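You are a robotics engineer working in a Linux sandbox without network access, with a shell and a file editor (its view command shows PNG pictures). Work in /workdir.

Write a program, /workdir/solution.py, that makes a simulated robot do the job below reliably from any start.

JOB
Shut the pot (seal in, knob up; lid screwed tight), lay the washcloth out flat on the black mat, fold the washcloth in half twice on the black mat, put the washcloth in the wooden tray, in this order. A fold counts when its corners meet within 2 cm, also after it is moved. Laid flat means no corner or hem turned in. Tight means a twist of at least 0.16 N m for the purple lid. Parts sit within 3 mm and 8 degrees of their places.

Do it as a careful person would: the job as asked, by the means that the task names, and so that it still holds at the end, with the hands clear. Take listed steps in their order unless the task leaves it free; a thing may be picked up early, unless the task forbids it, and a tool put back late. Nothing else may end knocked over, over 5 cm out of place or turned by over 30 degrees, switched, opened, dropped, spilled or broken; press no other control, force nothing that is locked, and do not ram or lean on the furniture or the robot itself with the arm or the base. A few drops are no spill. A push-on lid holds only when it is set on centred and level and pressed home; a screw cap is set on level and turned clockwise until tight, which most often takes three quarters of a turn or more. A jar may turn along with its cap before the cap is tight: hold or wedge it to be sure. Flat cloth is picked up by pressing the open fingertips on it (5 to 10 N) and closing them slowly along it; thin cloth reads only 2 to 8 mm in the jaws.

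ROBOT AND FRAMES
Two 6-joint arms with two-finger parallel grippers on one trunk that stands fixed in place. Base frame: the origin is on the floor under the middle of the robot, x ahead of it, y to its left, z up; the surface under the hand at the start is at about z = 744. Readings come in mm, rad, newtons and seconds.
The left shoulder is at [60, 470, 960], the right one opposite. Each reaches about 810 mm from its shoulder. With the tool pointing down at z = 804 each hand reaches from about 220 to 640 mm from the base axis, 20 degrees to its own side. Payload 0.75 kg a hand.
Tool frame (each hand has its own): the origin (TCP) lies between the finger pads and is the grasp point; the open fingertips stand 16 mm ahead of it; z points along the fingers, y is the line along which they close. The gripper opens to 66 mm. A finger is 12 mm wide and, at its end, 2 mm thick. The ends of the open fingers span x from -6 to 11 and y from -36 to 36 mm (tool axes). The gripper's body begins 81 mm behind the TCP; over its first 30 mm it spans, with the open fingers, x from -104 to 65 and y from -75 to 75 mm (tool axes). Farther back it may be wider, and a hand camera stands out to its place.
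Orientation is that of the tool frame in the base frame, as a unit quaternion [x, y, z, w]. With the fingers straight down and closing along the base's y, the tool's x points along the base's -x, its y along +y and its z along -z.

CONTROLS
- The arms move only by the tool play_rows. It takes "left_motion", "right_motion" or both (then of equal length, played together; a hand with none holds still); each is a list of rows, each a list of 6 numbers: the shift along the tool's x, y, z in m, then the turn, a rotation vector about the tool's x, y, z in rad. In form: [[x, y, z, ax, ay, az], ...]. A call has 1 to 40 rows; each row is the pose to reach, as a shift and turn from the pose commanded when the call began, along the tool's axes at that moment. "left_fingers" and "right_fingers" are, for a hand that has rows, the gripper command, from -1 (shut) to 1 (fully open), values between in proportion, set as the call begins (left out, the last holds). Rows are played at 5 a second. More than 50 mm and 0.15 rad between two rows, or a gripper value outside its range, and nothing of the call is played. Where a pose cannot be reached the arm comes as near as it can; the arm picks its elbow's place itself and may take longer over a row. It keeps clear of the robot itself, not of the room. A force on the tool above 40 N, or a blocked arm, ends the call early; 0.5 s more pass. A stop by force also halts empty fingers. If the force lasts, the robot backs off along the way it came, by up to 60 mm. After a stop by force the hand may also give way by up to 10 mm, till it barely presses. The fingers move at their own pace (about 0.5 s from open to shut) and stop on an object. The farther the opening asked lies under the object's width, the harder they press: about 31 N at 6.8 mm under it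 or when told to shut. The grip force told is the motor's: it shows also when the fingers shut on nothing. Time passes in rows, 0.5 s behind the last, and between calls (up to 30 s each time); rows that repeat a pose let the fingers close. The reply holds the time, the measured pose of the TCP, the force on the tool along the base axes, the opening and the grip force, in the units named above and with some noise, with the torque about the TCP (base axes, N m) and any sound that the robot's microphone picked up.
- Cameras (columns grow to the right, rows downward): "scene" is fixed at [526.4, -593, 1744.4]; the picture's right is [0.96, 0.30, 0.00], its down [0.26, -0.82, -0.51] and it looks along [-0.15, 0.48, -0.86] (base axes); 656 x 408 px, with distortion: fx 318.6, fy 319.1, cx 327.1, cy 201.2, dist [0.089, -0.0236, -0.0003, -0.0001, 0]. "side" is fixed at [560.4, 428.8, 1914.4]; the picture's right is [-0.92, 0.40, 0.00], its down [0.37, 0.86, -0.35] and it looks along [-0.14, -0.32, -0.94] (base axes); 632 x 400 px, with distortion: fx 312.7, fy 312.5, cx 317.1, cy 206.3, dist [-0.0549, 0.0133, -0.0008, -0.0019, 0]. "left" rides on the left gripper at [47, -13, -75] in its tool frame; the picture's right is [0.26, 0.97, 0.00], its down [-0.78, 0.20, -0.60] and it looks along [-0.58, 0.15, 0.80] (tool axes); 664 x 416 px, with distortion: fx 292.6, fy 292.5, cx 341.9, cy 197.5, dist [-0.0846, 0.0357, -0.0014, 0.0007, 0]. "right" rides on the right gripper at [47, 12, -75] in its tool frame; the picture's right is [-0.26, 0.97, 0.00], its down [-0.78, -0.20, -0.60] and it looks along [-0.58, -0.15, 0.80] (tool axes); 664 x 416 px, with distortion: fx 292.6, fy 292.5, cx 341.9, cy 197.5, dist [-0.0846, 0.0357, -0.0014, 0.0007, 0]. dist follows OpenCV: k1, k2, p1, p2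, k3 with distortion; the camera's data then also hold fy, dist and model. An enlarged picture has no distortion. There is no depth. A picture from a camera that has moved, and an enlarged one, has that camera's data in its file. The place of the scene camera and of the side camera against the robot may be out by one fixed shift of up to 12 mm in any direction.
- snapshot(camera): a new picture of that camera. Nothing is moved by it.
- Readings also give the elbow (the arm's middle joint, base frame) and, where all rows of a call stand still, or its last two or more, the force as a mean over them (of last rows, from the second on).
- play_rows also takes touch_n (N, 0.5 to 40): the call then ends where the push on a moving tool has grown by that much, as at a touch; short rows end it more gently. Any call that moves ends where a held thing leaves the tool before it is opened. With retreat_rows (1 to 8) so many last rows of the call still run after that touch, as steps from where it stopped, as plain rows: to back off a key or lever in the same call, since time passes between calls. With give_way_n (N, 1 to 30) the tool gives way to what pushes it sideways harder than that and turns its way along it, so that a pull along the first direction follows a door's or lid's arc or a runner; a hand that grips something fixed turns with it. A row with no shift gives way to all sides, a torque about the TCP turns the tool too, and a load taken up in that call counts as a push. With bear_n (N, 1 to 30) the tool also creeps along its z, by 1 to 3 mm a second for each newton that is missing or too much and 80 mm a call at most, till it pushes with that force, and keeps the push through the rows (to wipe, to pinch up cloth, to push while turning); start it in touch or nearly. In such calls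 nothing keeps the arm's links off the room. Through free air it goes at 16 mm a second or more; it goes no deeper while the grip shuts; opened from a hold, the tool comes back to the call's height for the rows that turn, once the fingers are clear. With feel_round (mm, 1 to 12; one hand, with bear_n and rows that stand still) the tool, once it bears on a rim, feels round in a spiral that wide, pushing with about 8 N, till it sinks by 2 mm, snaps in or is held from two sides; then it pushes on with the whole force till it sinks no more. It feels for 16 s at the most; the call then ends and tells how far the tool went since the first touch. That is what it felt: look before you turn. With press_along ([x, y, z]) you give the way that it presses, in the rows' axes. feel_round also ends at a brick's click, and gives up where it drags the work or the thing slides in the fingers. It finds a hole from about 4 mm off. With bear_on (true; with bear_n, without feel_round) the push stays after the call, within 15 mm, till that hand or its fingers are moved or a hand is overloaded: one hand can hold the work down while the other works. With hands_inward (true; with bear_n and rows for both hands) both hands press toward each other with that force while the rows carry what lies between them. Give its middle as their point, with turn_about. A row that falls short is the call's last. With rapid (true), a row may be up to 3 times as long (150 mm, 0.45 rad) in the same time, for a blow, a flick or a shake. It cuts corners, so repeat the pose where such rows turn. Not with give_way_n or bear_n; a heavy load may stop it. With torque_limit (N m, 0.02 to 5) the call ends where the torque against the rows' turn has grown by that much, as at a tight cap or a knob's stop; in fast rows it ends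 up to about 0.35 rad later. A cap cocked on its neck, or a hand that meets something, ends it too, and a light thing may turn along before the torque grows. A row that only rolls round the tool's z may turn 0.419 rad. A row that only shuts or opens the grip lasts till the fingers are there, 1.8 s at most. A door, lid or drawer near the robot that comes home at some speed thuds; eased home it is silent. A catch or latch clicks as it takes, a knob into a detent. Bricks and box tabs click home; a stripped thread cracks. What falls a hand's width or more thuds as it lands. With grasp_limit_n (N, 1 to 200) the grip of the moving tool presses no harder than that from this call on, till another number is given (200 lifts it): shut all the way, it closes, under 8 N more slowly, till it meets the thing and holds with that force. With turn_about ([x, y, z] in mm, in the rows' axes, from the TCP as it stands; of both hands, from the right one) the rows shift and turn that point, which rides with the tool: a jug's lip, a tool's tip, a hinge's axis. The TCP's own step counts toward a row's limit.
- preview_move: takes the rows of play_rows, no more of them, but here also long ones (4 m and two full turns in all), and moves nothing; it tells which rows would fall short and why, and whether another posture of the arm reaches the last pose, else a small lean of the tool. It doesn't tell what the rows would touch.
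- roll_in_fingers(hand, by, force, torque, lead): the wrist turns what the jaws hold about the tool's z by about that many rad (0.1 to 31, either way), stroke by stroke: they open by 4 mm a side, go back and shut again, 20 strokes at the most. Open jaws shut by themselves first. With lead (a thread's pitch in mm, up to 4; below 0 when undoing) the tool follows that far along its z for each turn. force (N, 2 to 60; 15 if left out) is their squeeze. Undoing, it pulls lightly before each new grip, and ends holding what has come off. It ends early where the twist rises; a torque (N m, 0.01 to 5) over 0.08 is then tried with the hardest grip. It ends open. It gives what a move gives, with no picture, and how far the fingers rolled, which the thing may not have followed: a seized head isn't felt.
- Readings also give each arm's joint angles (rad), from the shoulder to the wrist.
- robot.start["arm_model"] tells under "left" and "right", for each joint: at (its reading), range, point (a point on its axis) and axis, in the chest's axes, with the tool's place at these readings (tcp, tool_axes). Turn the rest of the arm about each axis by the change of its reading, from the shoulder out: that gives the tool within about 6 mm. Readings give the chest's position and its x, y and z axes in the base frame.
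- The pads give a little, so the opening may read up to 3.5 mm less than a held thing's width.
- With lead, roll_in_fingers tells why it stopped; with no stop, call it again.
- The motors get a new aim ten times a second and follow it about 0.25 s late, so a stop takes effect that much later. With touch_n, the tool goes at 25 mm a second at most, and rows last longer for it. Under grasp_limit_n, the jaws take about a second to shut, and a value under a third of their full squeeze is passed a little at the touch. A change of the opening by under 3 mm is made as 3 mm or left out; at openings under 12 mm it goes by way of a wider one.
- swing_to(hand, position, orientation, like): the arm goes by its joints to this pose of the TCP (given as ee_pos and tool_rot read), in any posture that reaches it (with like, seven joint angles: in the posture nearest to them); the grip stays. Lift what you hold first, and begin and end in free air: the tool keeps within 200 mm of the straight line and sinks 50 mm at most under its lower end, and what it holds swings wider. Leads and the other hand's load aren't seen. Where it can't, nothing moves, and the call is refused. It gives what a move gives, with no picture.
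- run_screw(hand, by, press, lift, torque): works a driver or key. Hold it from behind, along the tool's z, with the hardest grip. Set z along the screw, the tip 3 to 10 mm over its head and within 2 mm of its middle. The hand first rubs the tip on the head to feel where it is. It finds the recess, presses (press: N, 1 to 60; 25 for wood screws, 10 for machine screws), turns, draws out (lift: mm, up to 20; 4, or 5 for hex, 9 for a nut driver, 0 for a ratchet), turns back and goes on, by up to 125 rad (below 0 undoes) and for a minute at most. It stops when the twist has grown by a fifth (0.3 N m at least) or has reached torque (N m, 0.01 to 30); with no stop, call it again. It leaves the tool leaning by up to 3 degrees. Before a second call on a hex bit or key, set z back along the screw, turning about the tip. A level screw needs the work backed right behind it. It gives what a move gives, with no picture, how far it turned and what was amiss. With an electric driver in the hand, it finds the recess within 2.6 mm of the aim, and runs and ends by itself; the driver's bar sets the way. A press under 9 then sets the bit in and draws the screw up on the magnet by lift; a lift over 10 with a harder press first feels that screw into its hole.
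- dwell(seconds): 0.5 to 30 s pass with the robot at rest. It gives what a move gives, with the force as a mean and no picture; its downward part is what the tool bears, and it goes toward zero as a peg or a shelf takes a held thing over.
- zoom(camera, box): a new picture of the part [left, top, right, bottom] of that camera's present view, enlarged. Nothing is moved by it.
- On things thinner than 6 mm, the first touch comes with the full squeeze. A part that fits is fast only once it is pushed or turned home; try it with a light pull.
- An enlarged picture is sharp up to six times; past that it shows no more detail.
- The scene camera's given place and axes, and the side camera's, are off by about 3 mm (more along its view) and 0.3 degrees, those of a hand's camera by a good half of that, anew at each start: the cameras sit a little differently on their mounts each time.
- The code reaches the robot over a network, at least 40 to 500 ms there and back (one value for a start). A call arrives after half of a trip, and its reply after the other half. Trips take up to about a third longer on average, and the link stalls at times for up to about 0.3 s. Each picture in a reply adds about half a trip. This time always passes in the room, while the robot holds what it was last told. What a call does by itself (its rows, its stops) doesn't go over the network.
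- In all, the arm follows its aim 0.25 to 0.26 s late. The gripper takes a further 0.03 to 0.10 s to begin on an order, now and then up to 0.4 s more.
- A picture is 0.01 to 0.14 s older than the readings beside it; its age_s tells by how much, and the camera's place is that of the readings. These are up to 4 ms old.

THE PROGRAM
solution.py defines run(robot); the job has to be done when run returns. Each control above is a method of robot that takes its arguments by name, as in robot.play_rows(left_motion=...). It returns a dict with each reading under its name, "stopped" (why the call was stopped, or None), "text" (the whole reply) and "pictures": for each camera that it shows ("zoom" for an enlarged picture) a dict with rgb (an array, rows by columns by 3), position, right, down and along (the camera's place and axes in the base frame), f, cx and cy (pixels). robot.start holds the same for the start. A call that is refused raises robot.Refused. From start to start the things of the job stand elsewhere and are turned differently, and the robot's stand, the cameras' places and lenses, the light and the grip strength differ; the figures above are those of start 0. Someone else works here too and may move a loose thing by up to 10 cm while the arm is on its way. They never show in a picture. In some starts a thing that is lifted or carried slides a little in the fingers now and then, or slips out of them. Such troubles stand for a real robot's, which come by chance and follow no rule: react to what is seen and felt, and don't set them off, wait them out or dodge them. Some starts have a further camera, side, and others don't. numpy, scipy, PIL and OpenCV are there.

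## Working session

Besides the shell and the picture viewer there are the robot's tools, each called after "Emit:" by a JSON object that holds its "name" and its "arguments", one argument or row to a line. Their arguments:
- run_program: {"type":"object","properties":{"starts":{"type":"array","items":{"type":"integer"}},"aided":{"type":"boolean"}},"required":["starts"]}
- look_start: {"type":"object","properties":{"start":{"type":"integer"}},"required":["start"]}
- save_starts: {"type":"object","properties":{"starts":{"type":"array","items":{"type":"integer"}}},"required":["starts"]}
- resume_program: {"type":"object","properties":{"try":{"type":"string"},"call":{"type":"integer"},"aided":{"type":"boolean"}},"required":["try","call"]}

Start 0 reads:
time: 0.0
left_ee_pos: [308.0, 328.2, 1046.3]
left_tool_rot: [0.001, 1.0, 0.003, -0.005]
left_force: [1.3, -0.4, 0.6]
left_moment: [-0.02, 0.0, 0.03]
left_opening: 65.9
left_gripper_force: 0.2
left_joint angles: [0.522, -0.232, 0.0, 1.869, -0.002, 1.518, 0.518]
left_elbow: [50.0, 476.0, 1265.9]
right_ee_pos: [287.1, 16.4, 966.3]
right_tool_rot: [-0.002, 1.0, -0.008, -0.004]
right_force: [0.1, -0.7, 0.1]
right_moment: [0.01, -0.01, 0.01]
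right_opening: 65.9
right_gripper_force: 0.0
right_joint angles: [1.134, 0.709, 0.0, 0.805, 0.0, 1.644, 1.129]
right_elbow: [161.8, -252.0, 1149.1]
chest position: [0.1, -0.0, 960.1]
chest axes: [[1.0, 0.0004, 0.0], [-0.0004, 1.0, 0.0], [0.0, 0.0, 1.0]]
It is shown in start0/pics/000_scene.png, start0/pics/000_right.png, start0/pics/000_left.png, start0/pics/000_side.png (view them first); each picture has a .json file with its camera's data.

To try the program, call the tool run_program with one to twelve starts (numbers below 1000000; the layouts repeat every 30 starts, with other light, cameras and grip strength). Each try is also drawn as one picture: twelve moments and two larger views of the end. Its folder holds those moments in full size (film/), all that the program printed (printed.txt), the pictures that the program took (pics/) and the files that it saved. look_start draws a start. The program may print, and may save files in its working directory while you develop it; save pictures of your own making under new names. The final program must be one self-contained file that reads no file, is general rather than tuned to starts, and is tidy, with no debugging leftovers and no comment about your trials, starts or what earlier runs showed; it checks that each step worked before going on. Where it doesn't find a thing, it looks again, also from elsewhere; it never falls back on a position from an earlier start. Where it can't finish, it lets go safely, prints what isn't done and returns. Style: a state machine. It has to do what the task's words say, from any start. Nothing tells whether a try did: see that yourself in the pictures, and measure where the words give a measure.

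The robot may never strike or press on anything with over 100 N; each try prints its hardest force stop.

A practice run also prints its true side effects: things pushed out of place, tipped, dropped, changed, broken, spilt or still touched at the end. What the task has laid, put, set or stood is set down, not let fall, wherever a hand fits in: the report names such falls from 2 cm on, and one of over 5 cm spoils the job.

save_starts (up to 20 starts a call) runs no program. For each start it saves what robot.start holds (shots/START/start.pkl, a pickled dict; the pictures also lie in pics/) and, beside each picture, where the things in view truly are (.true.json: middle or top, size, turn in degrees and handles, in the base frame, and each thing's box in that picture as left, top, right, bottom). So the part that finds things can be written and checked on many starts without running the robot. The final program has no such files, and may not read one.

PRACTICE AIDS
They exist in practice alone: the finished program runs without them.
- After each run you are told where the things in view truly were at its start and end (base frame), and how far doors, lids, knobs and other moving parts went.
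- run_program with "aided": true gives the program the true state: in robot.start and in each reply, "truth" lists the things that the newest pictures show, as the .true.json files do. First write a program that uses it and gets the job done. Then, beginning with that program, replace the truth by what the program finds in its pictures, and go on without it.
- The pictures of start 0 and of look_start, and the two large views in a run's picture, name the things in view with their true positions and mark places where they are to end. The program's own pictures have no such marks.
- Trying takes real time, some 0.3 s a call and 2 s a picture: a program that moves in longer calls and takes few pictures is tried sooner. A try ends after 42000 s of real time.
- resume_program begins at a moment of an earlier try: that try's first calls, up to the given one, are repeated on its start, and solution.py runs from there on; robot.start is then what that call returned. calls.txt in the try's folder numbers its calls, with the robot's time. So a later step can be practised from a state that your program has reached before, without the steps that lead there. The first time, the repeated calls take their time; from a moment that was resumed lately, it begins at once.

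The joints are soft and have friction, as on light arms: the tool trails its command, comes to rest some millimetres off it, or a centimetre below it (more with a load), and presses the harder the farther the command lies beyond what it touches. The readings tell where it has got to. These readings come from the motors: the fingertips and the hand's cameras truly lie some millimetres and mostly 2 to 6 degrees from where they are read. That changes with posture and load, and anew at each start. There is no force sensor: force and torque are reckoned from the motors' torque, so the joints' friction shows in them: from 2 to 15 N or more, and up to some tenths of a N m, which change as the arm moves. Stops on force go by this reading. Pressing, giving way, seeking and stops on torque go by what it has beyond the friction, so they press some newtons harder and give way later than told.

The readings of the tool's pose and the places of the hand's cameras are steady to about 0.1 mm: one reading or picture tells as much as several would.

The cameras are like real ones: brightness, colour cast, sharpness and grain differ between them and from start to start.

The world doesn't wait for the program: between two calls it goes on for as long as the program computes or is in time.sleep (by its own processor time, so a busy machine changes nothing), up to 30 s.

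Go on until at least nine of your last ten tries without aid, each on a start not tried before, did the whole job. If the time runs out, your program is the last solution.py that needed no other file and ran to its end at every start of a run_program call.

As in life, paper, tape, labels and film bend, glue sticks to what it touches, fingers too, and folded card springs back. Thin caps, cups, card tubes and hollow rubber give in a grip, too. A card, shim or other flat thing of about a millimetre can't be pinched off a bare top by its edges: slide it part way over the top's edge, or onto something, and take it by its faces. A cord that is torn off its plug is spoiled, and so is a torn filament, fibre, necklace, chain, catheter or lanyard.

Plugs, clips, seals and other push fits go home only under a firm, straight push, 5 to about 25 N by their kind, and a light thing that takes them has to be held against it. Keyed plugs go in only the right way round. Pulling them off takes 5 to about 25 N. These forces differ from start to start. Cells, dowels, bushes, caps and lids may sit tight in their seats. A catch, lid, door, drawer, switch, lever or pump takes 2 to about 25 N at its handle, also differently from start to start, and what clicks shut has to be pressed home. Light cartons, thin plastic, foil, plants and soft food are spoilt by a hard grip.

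```bash
cd /workdir; ls -laR . | head -50; cat start0/pics/*.json; nproc; free -g; python3 -c "import numpy, scipy, cv2, PIL; print(numpy.__version__, scipy.__version__, cv2.__version__, PIL.__version__)"; python3 --version; pip list 2>/dev/null
```

```text
.:
total 16
drwxr-xr-x  4 agent agent 4096 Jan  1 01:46 .
drwxr-xr-x 22 root  root  4096 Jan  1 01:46 ..
drwxr-xr-x  2 agent agent 4096 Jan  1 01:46 pics
drwxr-xr-x  3 agent agent 4096 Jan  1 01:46 start0

./pics:
total 8
drwxr-xr-x 2 agent agent 4096 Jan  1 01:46 .
drwxr-xr-x 4 agent agent 4096 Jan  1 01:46 ..

./start0:
total 12
drwxr-xr-x 3 agent agent 4096 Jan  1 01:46 .
drwxr-xr-x 4 agent agent 4096 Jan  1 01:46 ..
drwxr-xr-x 2 agent agent 4096 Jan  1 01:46 pics

./start0/pics:
total 1456
drwxr-xr-x 2 agent agent   4096 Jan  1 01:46 .
drwxr-xr-x 3 agent agent   4096 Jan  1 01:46 ..
-rw-r--r-- 1 agent agent    275 Jan  1  1970 000_left.json
-rw-r--r-- 1 agent agent 389975 Jan  1  1970 000_left.png
-rw-r--r-- 1 agent agent    274 Jan  1  1970 000_right.json
-rw-r--r-- 1 agent agent 331876 Jan  1  1970 000_right.png
-rw-r--r-- 1 agent agent    274 Jan  1  1970 000_scene.json
-rw-r--r-- 1 agent agent 390066 Jan  1  1970 000_scene.png
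-rw-r--r-- 1 agent agent    276 Jan  1  1970 000_side.json
-rw-r--r-- 1 agent agent 342116 Jan  1  1970 000_side.png
{"position": [261.4, 315.2, 1122.2], "right": [-0.2538, 0.9672, 0.0099], "down": [0.7817, 0.1991, 0.5911], "along": [0.5697, 0.1578, -0.8066], "f": 292.6, "cx": 341.9, "cy": 197.5, "fy": 292.5, "dist": [-0.0846, 0.0357, -0.0014, 0.0007, 0], "model": "radial", "age_s": 0.026}{"position": [240.3, 29.6, 1041.2], "right": [0.2519, 0.9676, -0.0164], "down": [0.7802, -0.193, 0.595], "along": [0.5725, -0.1626, -0.8036], "f": 292.6, "cx": 341.9, "cy": 197.5, "fy": 292.5, "dist": [-0.0846, 0.0357, -0.0014, 0.0007, 0], "model": "radial", "age_s": 0.035}{"position": [526.4, -593.0, 1744.4], "right": [0.9552, 0.2958, 0.0], "down": [0.255, -0.8235, -0.5068], "along": [-0.1499, 0.4841, -0.8621], "f": 318.6, "cx": 327.1, "cy": 201.2, "fy": 319.1, "dist": [0.089, -0.0236, -0.0003, -0.0001, 0], "model": "radial", "age_s": 0.014}{"position": [560.4, 428.8, 1914.4], "right": [-0.9177, 0.3972, 0.0], "down": [0.3727, 0.8611, -0.3458], "along": [-0.1374, -0.3174, -0.9383], "f": 312.7, "cx": 317.1, "cy": 206.3, "fy": 312.5, "dist": [-0.0549, 0.0133, -0.0008, -0.0019, 0], "model": "radial", "age_s": 0.035}2
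               total        used        free      shared  buff/cache   available
Mem:               3           0           3           0           0           3
Swap:              0           0           0
2.3.5 1.16.1 4.12.0 12.3.0
Python 3.13.15
```

View /workdir/start0/pics/000_scene.png

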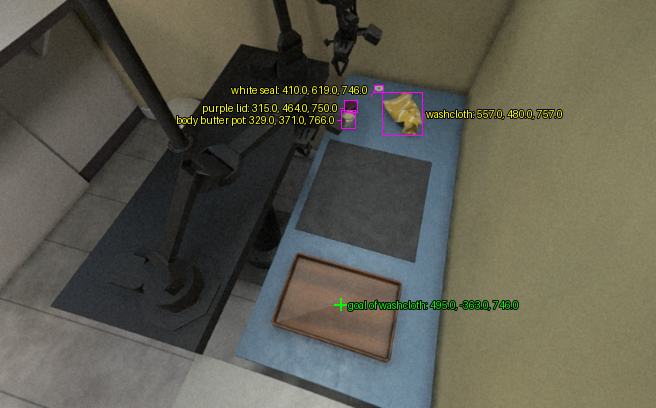

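View /workdir/start0/pics/000_right.png

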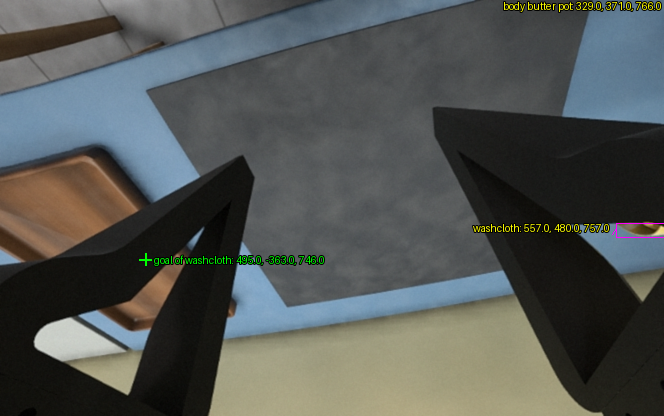

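View /workdir/start0/pics/000_left.png

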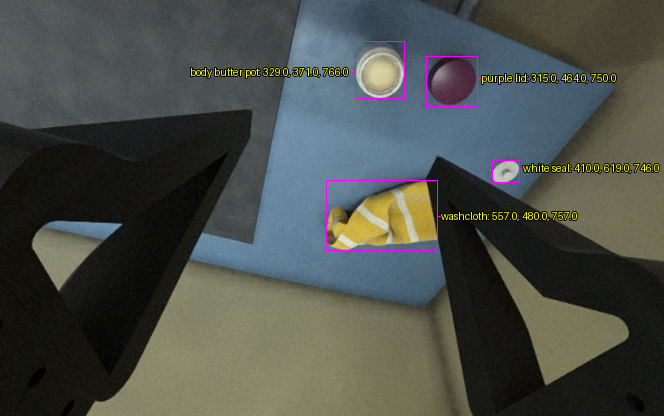

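View /workdir/start0/pics/000_side.png

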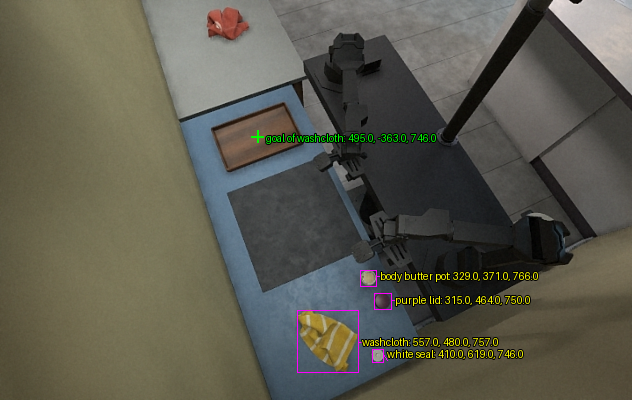

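Emit:
{"name": "save_starts", "arguments": {
  "starts": [0,1,2,3,4,5,6,7,8,9,10,11,12,13,14,15,16,17,18,19]
}}

```text
shots/0: start.pkl, pics/000_scene.true.json, pics/000_right.true.json, pics/000_left.true.json, pics/000_side.true.json
shots/1: start.pkl, pics/000_scene.true.json, pics/000_right.true.json, pics/000_left.true.json, pics/000_side.true.json
shots/2: start.pkl, pics/000_scene.true.json, pics/000_right.true.json, pics/000_left.true.json, pics/000_side.true.json
shots/3: start.pkl, pics/000_scene.true.json, pics/000_right.true.json, pics/000_left.true.json, pics/000_side.true.json
shots/4: start.pkl, pics/000_scene.true.json, pics/000_right.true.json, pics/000_left.true.json, pics/000_side.true.json
shots/5: start.pkl, pics/000_scene.true.json, pics/000_right.true.json, pics/000_left.true.json, pics/000_side.true.json
shots/6: start.pkl, pics/000_scene.true.json, pics/000_right.true.json, pics/000_left.true.json, pics/000_side.true.json
shots/7: start.pkl, pics/000_scene.true.json, pics/000_right.true.json, pics/000_left.true.json, pics/000_side.true.json
shots/8: start.pkl, pics/000_scene.true.json, pics/000_right.true.json, pics/000_left.true.json, pics/000_side.true.json
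shots/9: start.pkl, pics/000_scene.true.json, pics/000_right.true.json, pics/000_left.true.json, pics/000_side.true.json
shots/10: start.pkl, pics/000_scene.true.json, pics/000_right.true.json, pics/000_left.true.json, pics/000_side.true.json
shots/11: start.pkl, pics/000_scene.true.json, pics/000_right.true.json, pics/000_left.true.json, pics/000_side.true.json
shots/12: start.pkl, pics/000_scene.true.json, pics/000_right.true.json, pics/000_left.true.json, pics/000_side.true.json
shots/13: start.pkl, pics/000_scene.true.json, pics/000_right.true.json, pics/000_left.true.json, pics/000_side.true.json
shots/14: start.pkl, pics/000_scene.true.json, pics/000_right.true.json, pics/000_left.true.json, pics/000_side.true.json
shots/15: start.pkl, pics/000_scene.true.json, pics/000_right.true.json, pics/000_left.true.json, pics/000_side.true.json
shots/16: start.pkl, pics/000_scene.true.json, pics/000_right.true.json, pics/000_left.true.json, pics/000_side.true.json
shots/17: start.pkl, pics/000_scene.true.json, pics/000_right.true.json, pics/000_left.true.json, pics/000_side.true.json
shots/18: start.pkl, pics/000_scene.true.json, pics/000_right.true.json, pics/000_left.true.json, pics/000_side.true.json
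shots/19: start.pkl, pics/000_scene.true.json, pics/000_right.true.json, pics/000_left.true.json, pics/000_side.true.json
```

```bash
cd /workdir; ls -R shots/0; cat shots/0/pics/*.true.json; python3 -c "
import pickle
d=pickle.load(open('shots/0/start.pkl','rb'))
for k,v in d.items():
    if k=='pictures':
        for c,p in v.items(): print(c,{a:(b if a!='rgb' else b.shape) for a,b in p.items()})
    else: print(k,repr(v))
"
```

```text
shots/0:
pics
start.pkl

shots/0/pics:
000_left.json
000_left.png
000_left.true.json
000_right.json
000_right.png
000_right.true.json
000_scene.json
000_scene.png
000_scene.true.json
000_side.json
000_side.png
000_side.true.json
{"time_s": 0.0, "things": [{"name": "body butter pot", "centre": [329.0, 371.0, 766.0], "size": [54.0, 54.0, 52.0], "yaw": -95.0, "tilt": 0, "foot_top_z": [740.0, 792.0], "box": [355, 41, 404, 98]}, {"name": "white seal", "centre": [410.0, 619.0, 746.0], "size": [41.0, 41.0, 12.0], "yaw": 43.0, "tilt": 0, "foot_top_z": [740.0, 752.0], "box": [492, 160, 519, 182]}, {"name": "purple lid", "centre": [315.0, 464.0, 750.0], "size": [55.0, 55.0, 21.0], "yaw": -130.0, "tilt": 0, "foot_top_z": [740.0, 761.0], "box": [426, 56, 477, 106]}, {"name": "washcloth", "centre": [557.0, 480.0, 757.0], "corners": [[445.0, 530.0, 747.0], [569.0, 384.0, 741.0], [628.0, 447.0, 749.0], [534.0, 624.0, 746.0]], "top_z": 796.0, "own_corners": [[566.0, 472.0, 741.0], [602.0, 387.0, 741.0], [498.0, 544.0, 741.0], [534.0, 624.0, 746.0]], "lies_open": 0.3, "box": [326, 180, 437, 250]}, {"name": "black mat", "top": [490.0, 50.0, 744.0], "size": [430.0, 420.0], "yaw": -90.0}, {"name": "cloth tray", "top": [495.0, -363.0, 746.0], "size": [216.0, 336.0], "yaw": -90.0}]}{"time_s": 0.0, "things": [{"name": "body butter pot", "centre": [329.0, 371.0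, 766.0], "size": [54.0, 54.0, 52.0], "yaw": -95.0, "tilt": 0, "foot_top_z": [740.0, 792.0], "box": [675, -31, 715, 36]}, {"name": "white seal", "centre": [410.0, 619.0, 746.0], "size": [41.0, 41.0, 12.0], "yaw": 43.0, "tilt": 0, "foot_top_z": [740.0, 752.0]}, {"name": "purple lid", "centre": [315.0, 464.0, 750.0], "size": [55.0, 55.0, 21.0], "yaw": -130.0, "tilt": 0, "foot_top_z": [740.0, 761.0]}, {"name": "washcloth", "centre": [557.0, 480.0, 757.0], "corners": [[445.0, 530.0, 747.0], [569.0, 384.0, 741.0], [628.0, 447.0, 749.0], [534.0, 624.0, 746.0]], "top_z": 796.0, "own_corners": [[566.0, 472.0, 741.0], [602.0, 387.0, 741.0], [498.0, 544.0, 741.0], [534.0, 624.0, 746.0]], "lies_open": 0.3, "box": [616, 223, 670, 237]}, {"name": "black mat", "top": [490.0, 50.0, 744.0], "size": [430.0, 420.0], "yaw": -90.0}, {"name": "cloth tray", "top": [495.0, -363.0, 746.0], "size": [216.0, 336.0], "yaw": -90.0}]}{"time_s": 0.0, "things": [{"name": "body butter pot", "centre": [329.0, 371.0, 766.0], "size": [54.0, 54.0, 52.0], "yaw": -95.0, "tilt": 0, "foot_top_z": [740.0, 792.0], "box": [341, 110, 355, 128]}, {"name": "white seal", "centre": [410.0, 619.0, 746.0], "size": [41.0, 41.0, 12.0], "yaw": 43.0, "tilt": 0, "foot_top_z": [740.0, 752.0], "box": [374, 85, 383, 92]}, {"name": "purple lid", "centre": [315.0, 464.0, 750.0], "size": [55.0, 55.0, 21.0], "yaw": -130.0, "tilt": 0, "foot_top_z": [740.0, 761.0], "box": [344, 100, 357, 112]}, {"name": "washcloth", "centre": [557.0, 480.0, 757.0], "corners": [[445.0, 530.0, 747.0], [569.0, 384.0, 741.0], [628.0, 447.0, 749.0], [534.0, 624.0, 746.0]], "top_z": 796.0, "own_corners": [[566.0, 472.0, 741.0], [602.0, 387.0, 741.0], [498.0, 544.0, 741.0], [534.0, 624.0, 746.0]], "lies_open": 0.3, "box": [382, 92, 422, 135]}, {"name": "black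 mat", "top": [490.0, 50.0, 744.0], "size": [430.0, 420.0], "yaw": -90.0}, {"name": "cloth tray", "top": [495.0, -363.0, 746.0], "size": [216.0, 336.0], "yaw": -90.0}]}{"time_s": 0.0, "things": [{"name": "body butter pot", "centre": [329.0, 371.0, 766.0], "size": [54.0, 54.0, 52.0], "yaw": -95.0, "tilt": 0, "foot_top_z": [740.0, 792.0], "box": [360, 270, 376, 286]}, {"name": "white seal", "centre": [410.0, 619.0, 746.0], "size": [41.0, 41.0, 12.0], "yaw": 43.0, "tilt": 0, "foot_top_z": [740.0, 752.0], "box": [372, 349, 383, 362]}, {"name": "purple lid", "centre": [315.0, 464.0, 750.0], "size": [55.0, 55.0, 21.0], "yaw": -130.0, "tilt": 0, "foot_top_z": [740.0, 761.0], "box": [374, 293, 391, 309]}, {"name": "washcloth", "centre": [557.0, 480.0, 757.0], "corners": [[445.0, 530.0, 747.0], [569.0, 384.0, 741.0], [628.0, 447.0, 749.0], [534.0, 624.0, 746.0]], "top_z": 796.0, "own_corners": [[566.0, 472.0, 741.0], [602.0, 387.0, 741.0], [498.0, 544.0, 741.0], [534.0, 624.0, 746.0]], "lies_open": 0.3, "box": [297, 310, 358, 372]}, {"name": "black mat", "top": [490.0, 50.0, 744.0], "size": [430.0, 420.0], "yaw": -90.0}, {"name": "cloth tray", "top": [495.0, -363.0, 746.0], "size": [216.0, 336.0], "yaw": -90.0}]}stopped None
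text 'time: 0.0\nleft_ee_pos: [308.0, 328.2, 1046.3]\nleft_tool_rot: [0.001, 1.0, 0.003, -0.005]\nleft_force: [1.3, -0.4, 0.6]\nleft_moment: [-0.02, 0.0, 0.03]\nleft_opening: 65.9\nleft_gripper_force: 0.2\nleft_joint angles: [0.522, -0.232, 0.0, 1.869, -0.002, 1.518, 0.518]\nleft_elbow: [50.0, 476.0, 1265.9]\nright_ee_pos: [287.1, 16.4, 966.3]\nright_tool_rot: [-0.002, 1.0, -0.008, -0.004]\nright_force: [0.1, -0.7, 0.1]\nright_moment: [0.01, -0.01, 0.01]\nright_opening: 65.9\nright_gripper_force: 0.0\nright_joint angles: [1.134, 0.709, 0.0, 0.805, 0.0, 1.644, 1.129]\nright_elbow: [161.8, -252.0, 1149.1]\nchest position: [0.1, -0.0, 960.1]\nchest axes: [[1.0, 0.0004, 0.0], [-0.0004, 1.0, 0.0], [0.0, 0.0, 1.0]]'
time 0.0
left_ee_pos [308.0, 328.2, 1046.3]
left_tool_rot [0.001, 1.0, 0.003, -0.005]
left_force [1.3, -0.4, 0.6]
left_moment [-0.02, 0.0, 0.03]
left_opening 65.9
left_gripper_force 0.2
left_joint angles [0.522, -0.232, 0.0, 1.869, -0.002, 1.518, 0.518]
left_elbow [50.0, 476.0, 1265.9]
right_ee_pos [287.1, 16.4, 966.3]
right_tool_rot [-0.002, 1.0, -0.008, -0.004]
right_force [0.1, -0.7, 0.1]
right_moment [0.01, -0.01, 0.01]
right_opening 65.9
right_gripper_force 0.0
right_joint angles [1.134, 0.709, 0.0, 0.805, 0.0, 1.644, 1.129]
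right_elbow [161.8, -252.0, 1149.1]
chest position [0.1, -0.0, 960.1]
chest axes [[1.0, 0.0004, 0.0], [-0.0004, 1.0, 0.0], [0.0, 0.0, 1.0]]
scene {'position': array([ 526.4, -593. , 1744.4]), 'right': array([0.9552, 0.2958, 0.    ]), 'down': array([ 0.255 , -0.8235, -0.5068]), 'along': array([-0.1499,  0.4841, -0.8621]), 'f': 318.6, 'cx': 327.1, 'cy': 201.2, 'fy': 319.1, 'dist': array([ 0.089 , -0.0236, -0.0003, -0.0001,  0.    ]), 'model': 'radial', 'age_s': 0.014, 'rgb': (408, 656, 3)}
right {'position': array([ 240.3,   29.6, 1041.2]), 'right': array([ 0.2519,  0.9676, -0.0164]), 'down': array([ 0.7802, -0.193 ,  0.595 ]), 'along': array([ 0.5725, -0.1626, -0.8036]), 'f': 292.6, 'cx': 341.9, 'cy': 197.5, 'fy': 292.5, 'dist': array([-0.0846,  0.0357, -0.0014,  0.0007,  0.    ]), 'model': 'radial', 'age_s': 0.035, 'rgb': (416, 664, 3)}
left {'position': array([ 261.4,  315.2, 1122.2]), 'right': array([-0.2538,  0.9672,  0.0099]), 'down': array([0.7817, 0.1991, 0.5911]), 'along': array([ 0.5697,  0.1578, -0.8066]), 'f': 292.6, 'cx': 341.9, 'cy': 197.5, 'fy': 292.5, 'dist': array([-0.0846,  0.0357, -0.0014,  0.0007,  0.    ]), 'model': 'radial', 'age_s': 0.026, 'rgb': (416, 664, 3)}
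side {'position': array([ 560.4,  428.8, 1914.4]), 'right': array([-0.9177,  0.3972,  0.    ]), 'down': array([ 0.3727,  0.8611, -0.3458]), 'along': array([-0.1374, -0.3174, -0.9383]), 'f': 312.7, 'cx': 317.1, 'cy': 206.3, 'fy': 312.5, 'dist': array([-0.0549,  0.0133, -0.0008, -0.0019,  0.    ]), 'model': 'radial', 'age_s': 0.035, 'rgb': (400, 632, 3)}
arm_model {'left': {'at': [0.5215, -0.23213, 0.0, 1.86837, -0.0014, 1.51826, 0.51801], 'range': [[-3.05433, 3.05433], [-1.81514, 1.22173], [0.0, 0.0], [0.03491, 3.10669], [-3.05433, 3.05433], [-1.8326, 2.19911], [-3.05433, 3.05433]], 'point': [[60.0, 470.0, -48.0], [60.0, 470.0, 0.0], [60.0, 470.0, 0.0], [50.4, 475.5, 305.7], [223.4, 376.1, 292.6], [310.0, 326.4, 286.0], [308.9, 327.2, 181.3]], 'axis': [[0.0, 0.0, -1.0], [0.4981, 0.8671, 0.0], [0.0, 0.0, 0.0], [0.4981, 0.8671, 0.0], [-0.8653, 0.497, 0.0654], [0.4982, 0.8671, 0.0014], [0.0105, -0.0077, 0.9999]], 'slides': [False, False, False, False, False, False, False], 'tcp': [307.9, 327.9, 86.3], 'tool_axes': [[-0.9999, 0.0027, 0.0097], [0.0028, 1.0, 0.0076], [-0.0097, 0.0077, -0.9999]]}, 'right': {'at': [1.13377, 0.70913, 0.0, 0.80512, 0.0, 1.64445, 1.12905], 'range': [[-3.05433, 3.05433], [-1.81514, 1.22173], [0.0, 0.0], [0.03491, 3.10669], [-3.05433, 3.05433], [-1.8326, 2.19911], [-3.05433, 3.05433]], 'point': [[60.0, -470.0, -48.1], [60.0, -470.0, 0.0], [60.0, -470.0, 0.0], [161.8, -252.1, 188.9], [246.3, -71.2, 200.2], [288.6, 19.3, 205.9], [287.8, 17.7, 101.1]], 'axis': [[0.0, 0.0, 1.0], [-0.906, 0.4232, 0.0], [0.0, 0.0, 0.0], [-0.906, 0.4232, 0.0], [0.4226, 0.9046, 0.0565], [-0.906, 0.4232, 0.0], [-0.0072, -0.0156, -0.9999]], 'slides': [False, False, False, False, False, False, False], 'tcp': [287.2, 16.2, 6.1], 'tool_axes': [[-1.0, -0.0038, 0.0065], [-0.0039, 0.9999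, -0.0156], [-0.0064, -0.0156, -0.9999]]}}
```

Emit:
{"name": "save_starts", "arguments": {
  "starts": [20,21,22,23,24,25,26,27,28,29]
}}

```text
shots/20: start.pkl, pics/000_scene.true.json, pics/000_right.true.json, pics/000_left.true.json, pics/000_side.true.json
shots/21: start.pkl, pics/000_scene.true.json, pics/000_right.true.json, pics/000_left.true.json, pics/000_side.true.json
shots/22: start.pkl, pics/000_scene.true.json, pics/000_right.true.json, pics/000_left.true.json, pics/000_side.true.json
shots/23: start.pkl, pics/000_scene.true.json, pics/000_right.true.json, pics/000_left.true.json, pics/000_side.true.json
shots/24: start.pkl, pics/000_scene.true.json, pics/000_right.true.json, pics/000_left.true.json, pics/000_side.true.json
shots/25: start.pkl, pics/000_scene.true.json, pics/000_right.true.json, pics/000_left.true.json, pics/000_side.true.json
shots/26: start.pkl, pics/000_scene.true.json, pics/000_right.true.json, pics/000_left.true.json, pics/000_side.true.json
shots/27: start.pkl, pics/000_scene.true.json, pics/000_right.true.json, pics/000_left.true.json, pics/000_side.true.json
shots/28: start.pkl, pics/000_scene.true.json, pics/000_right.true.json, pics/000_left.true.json, pics/000_side.true.json
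shots/29: start.pkl, pics/000_scene.true.json, pics/000_right.true.json, pics/000_left.true.json, pics/000_side.true.json
```

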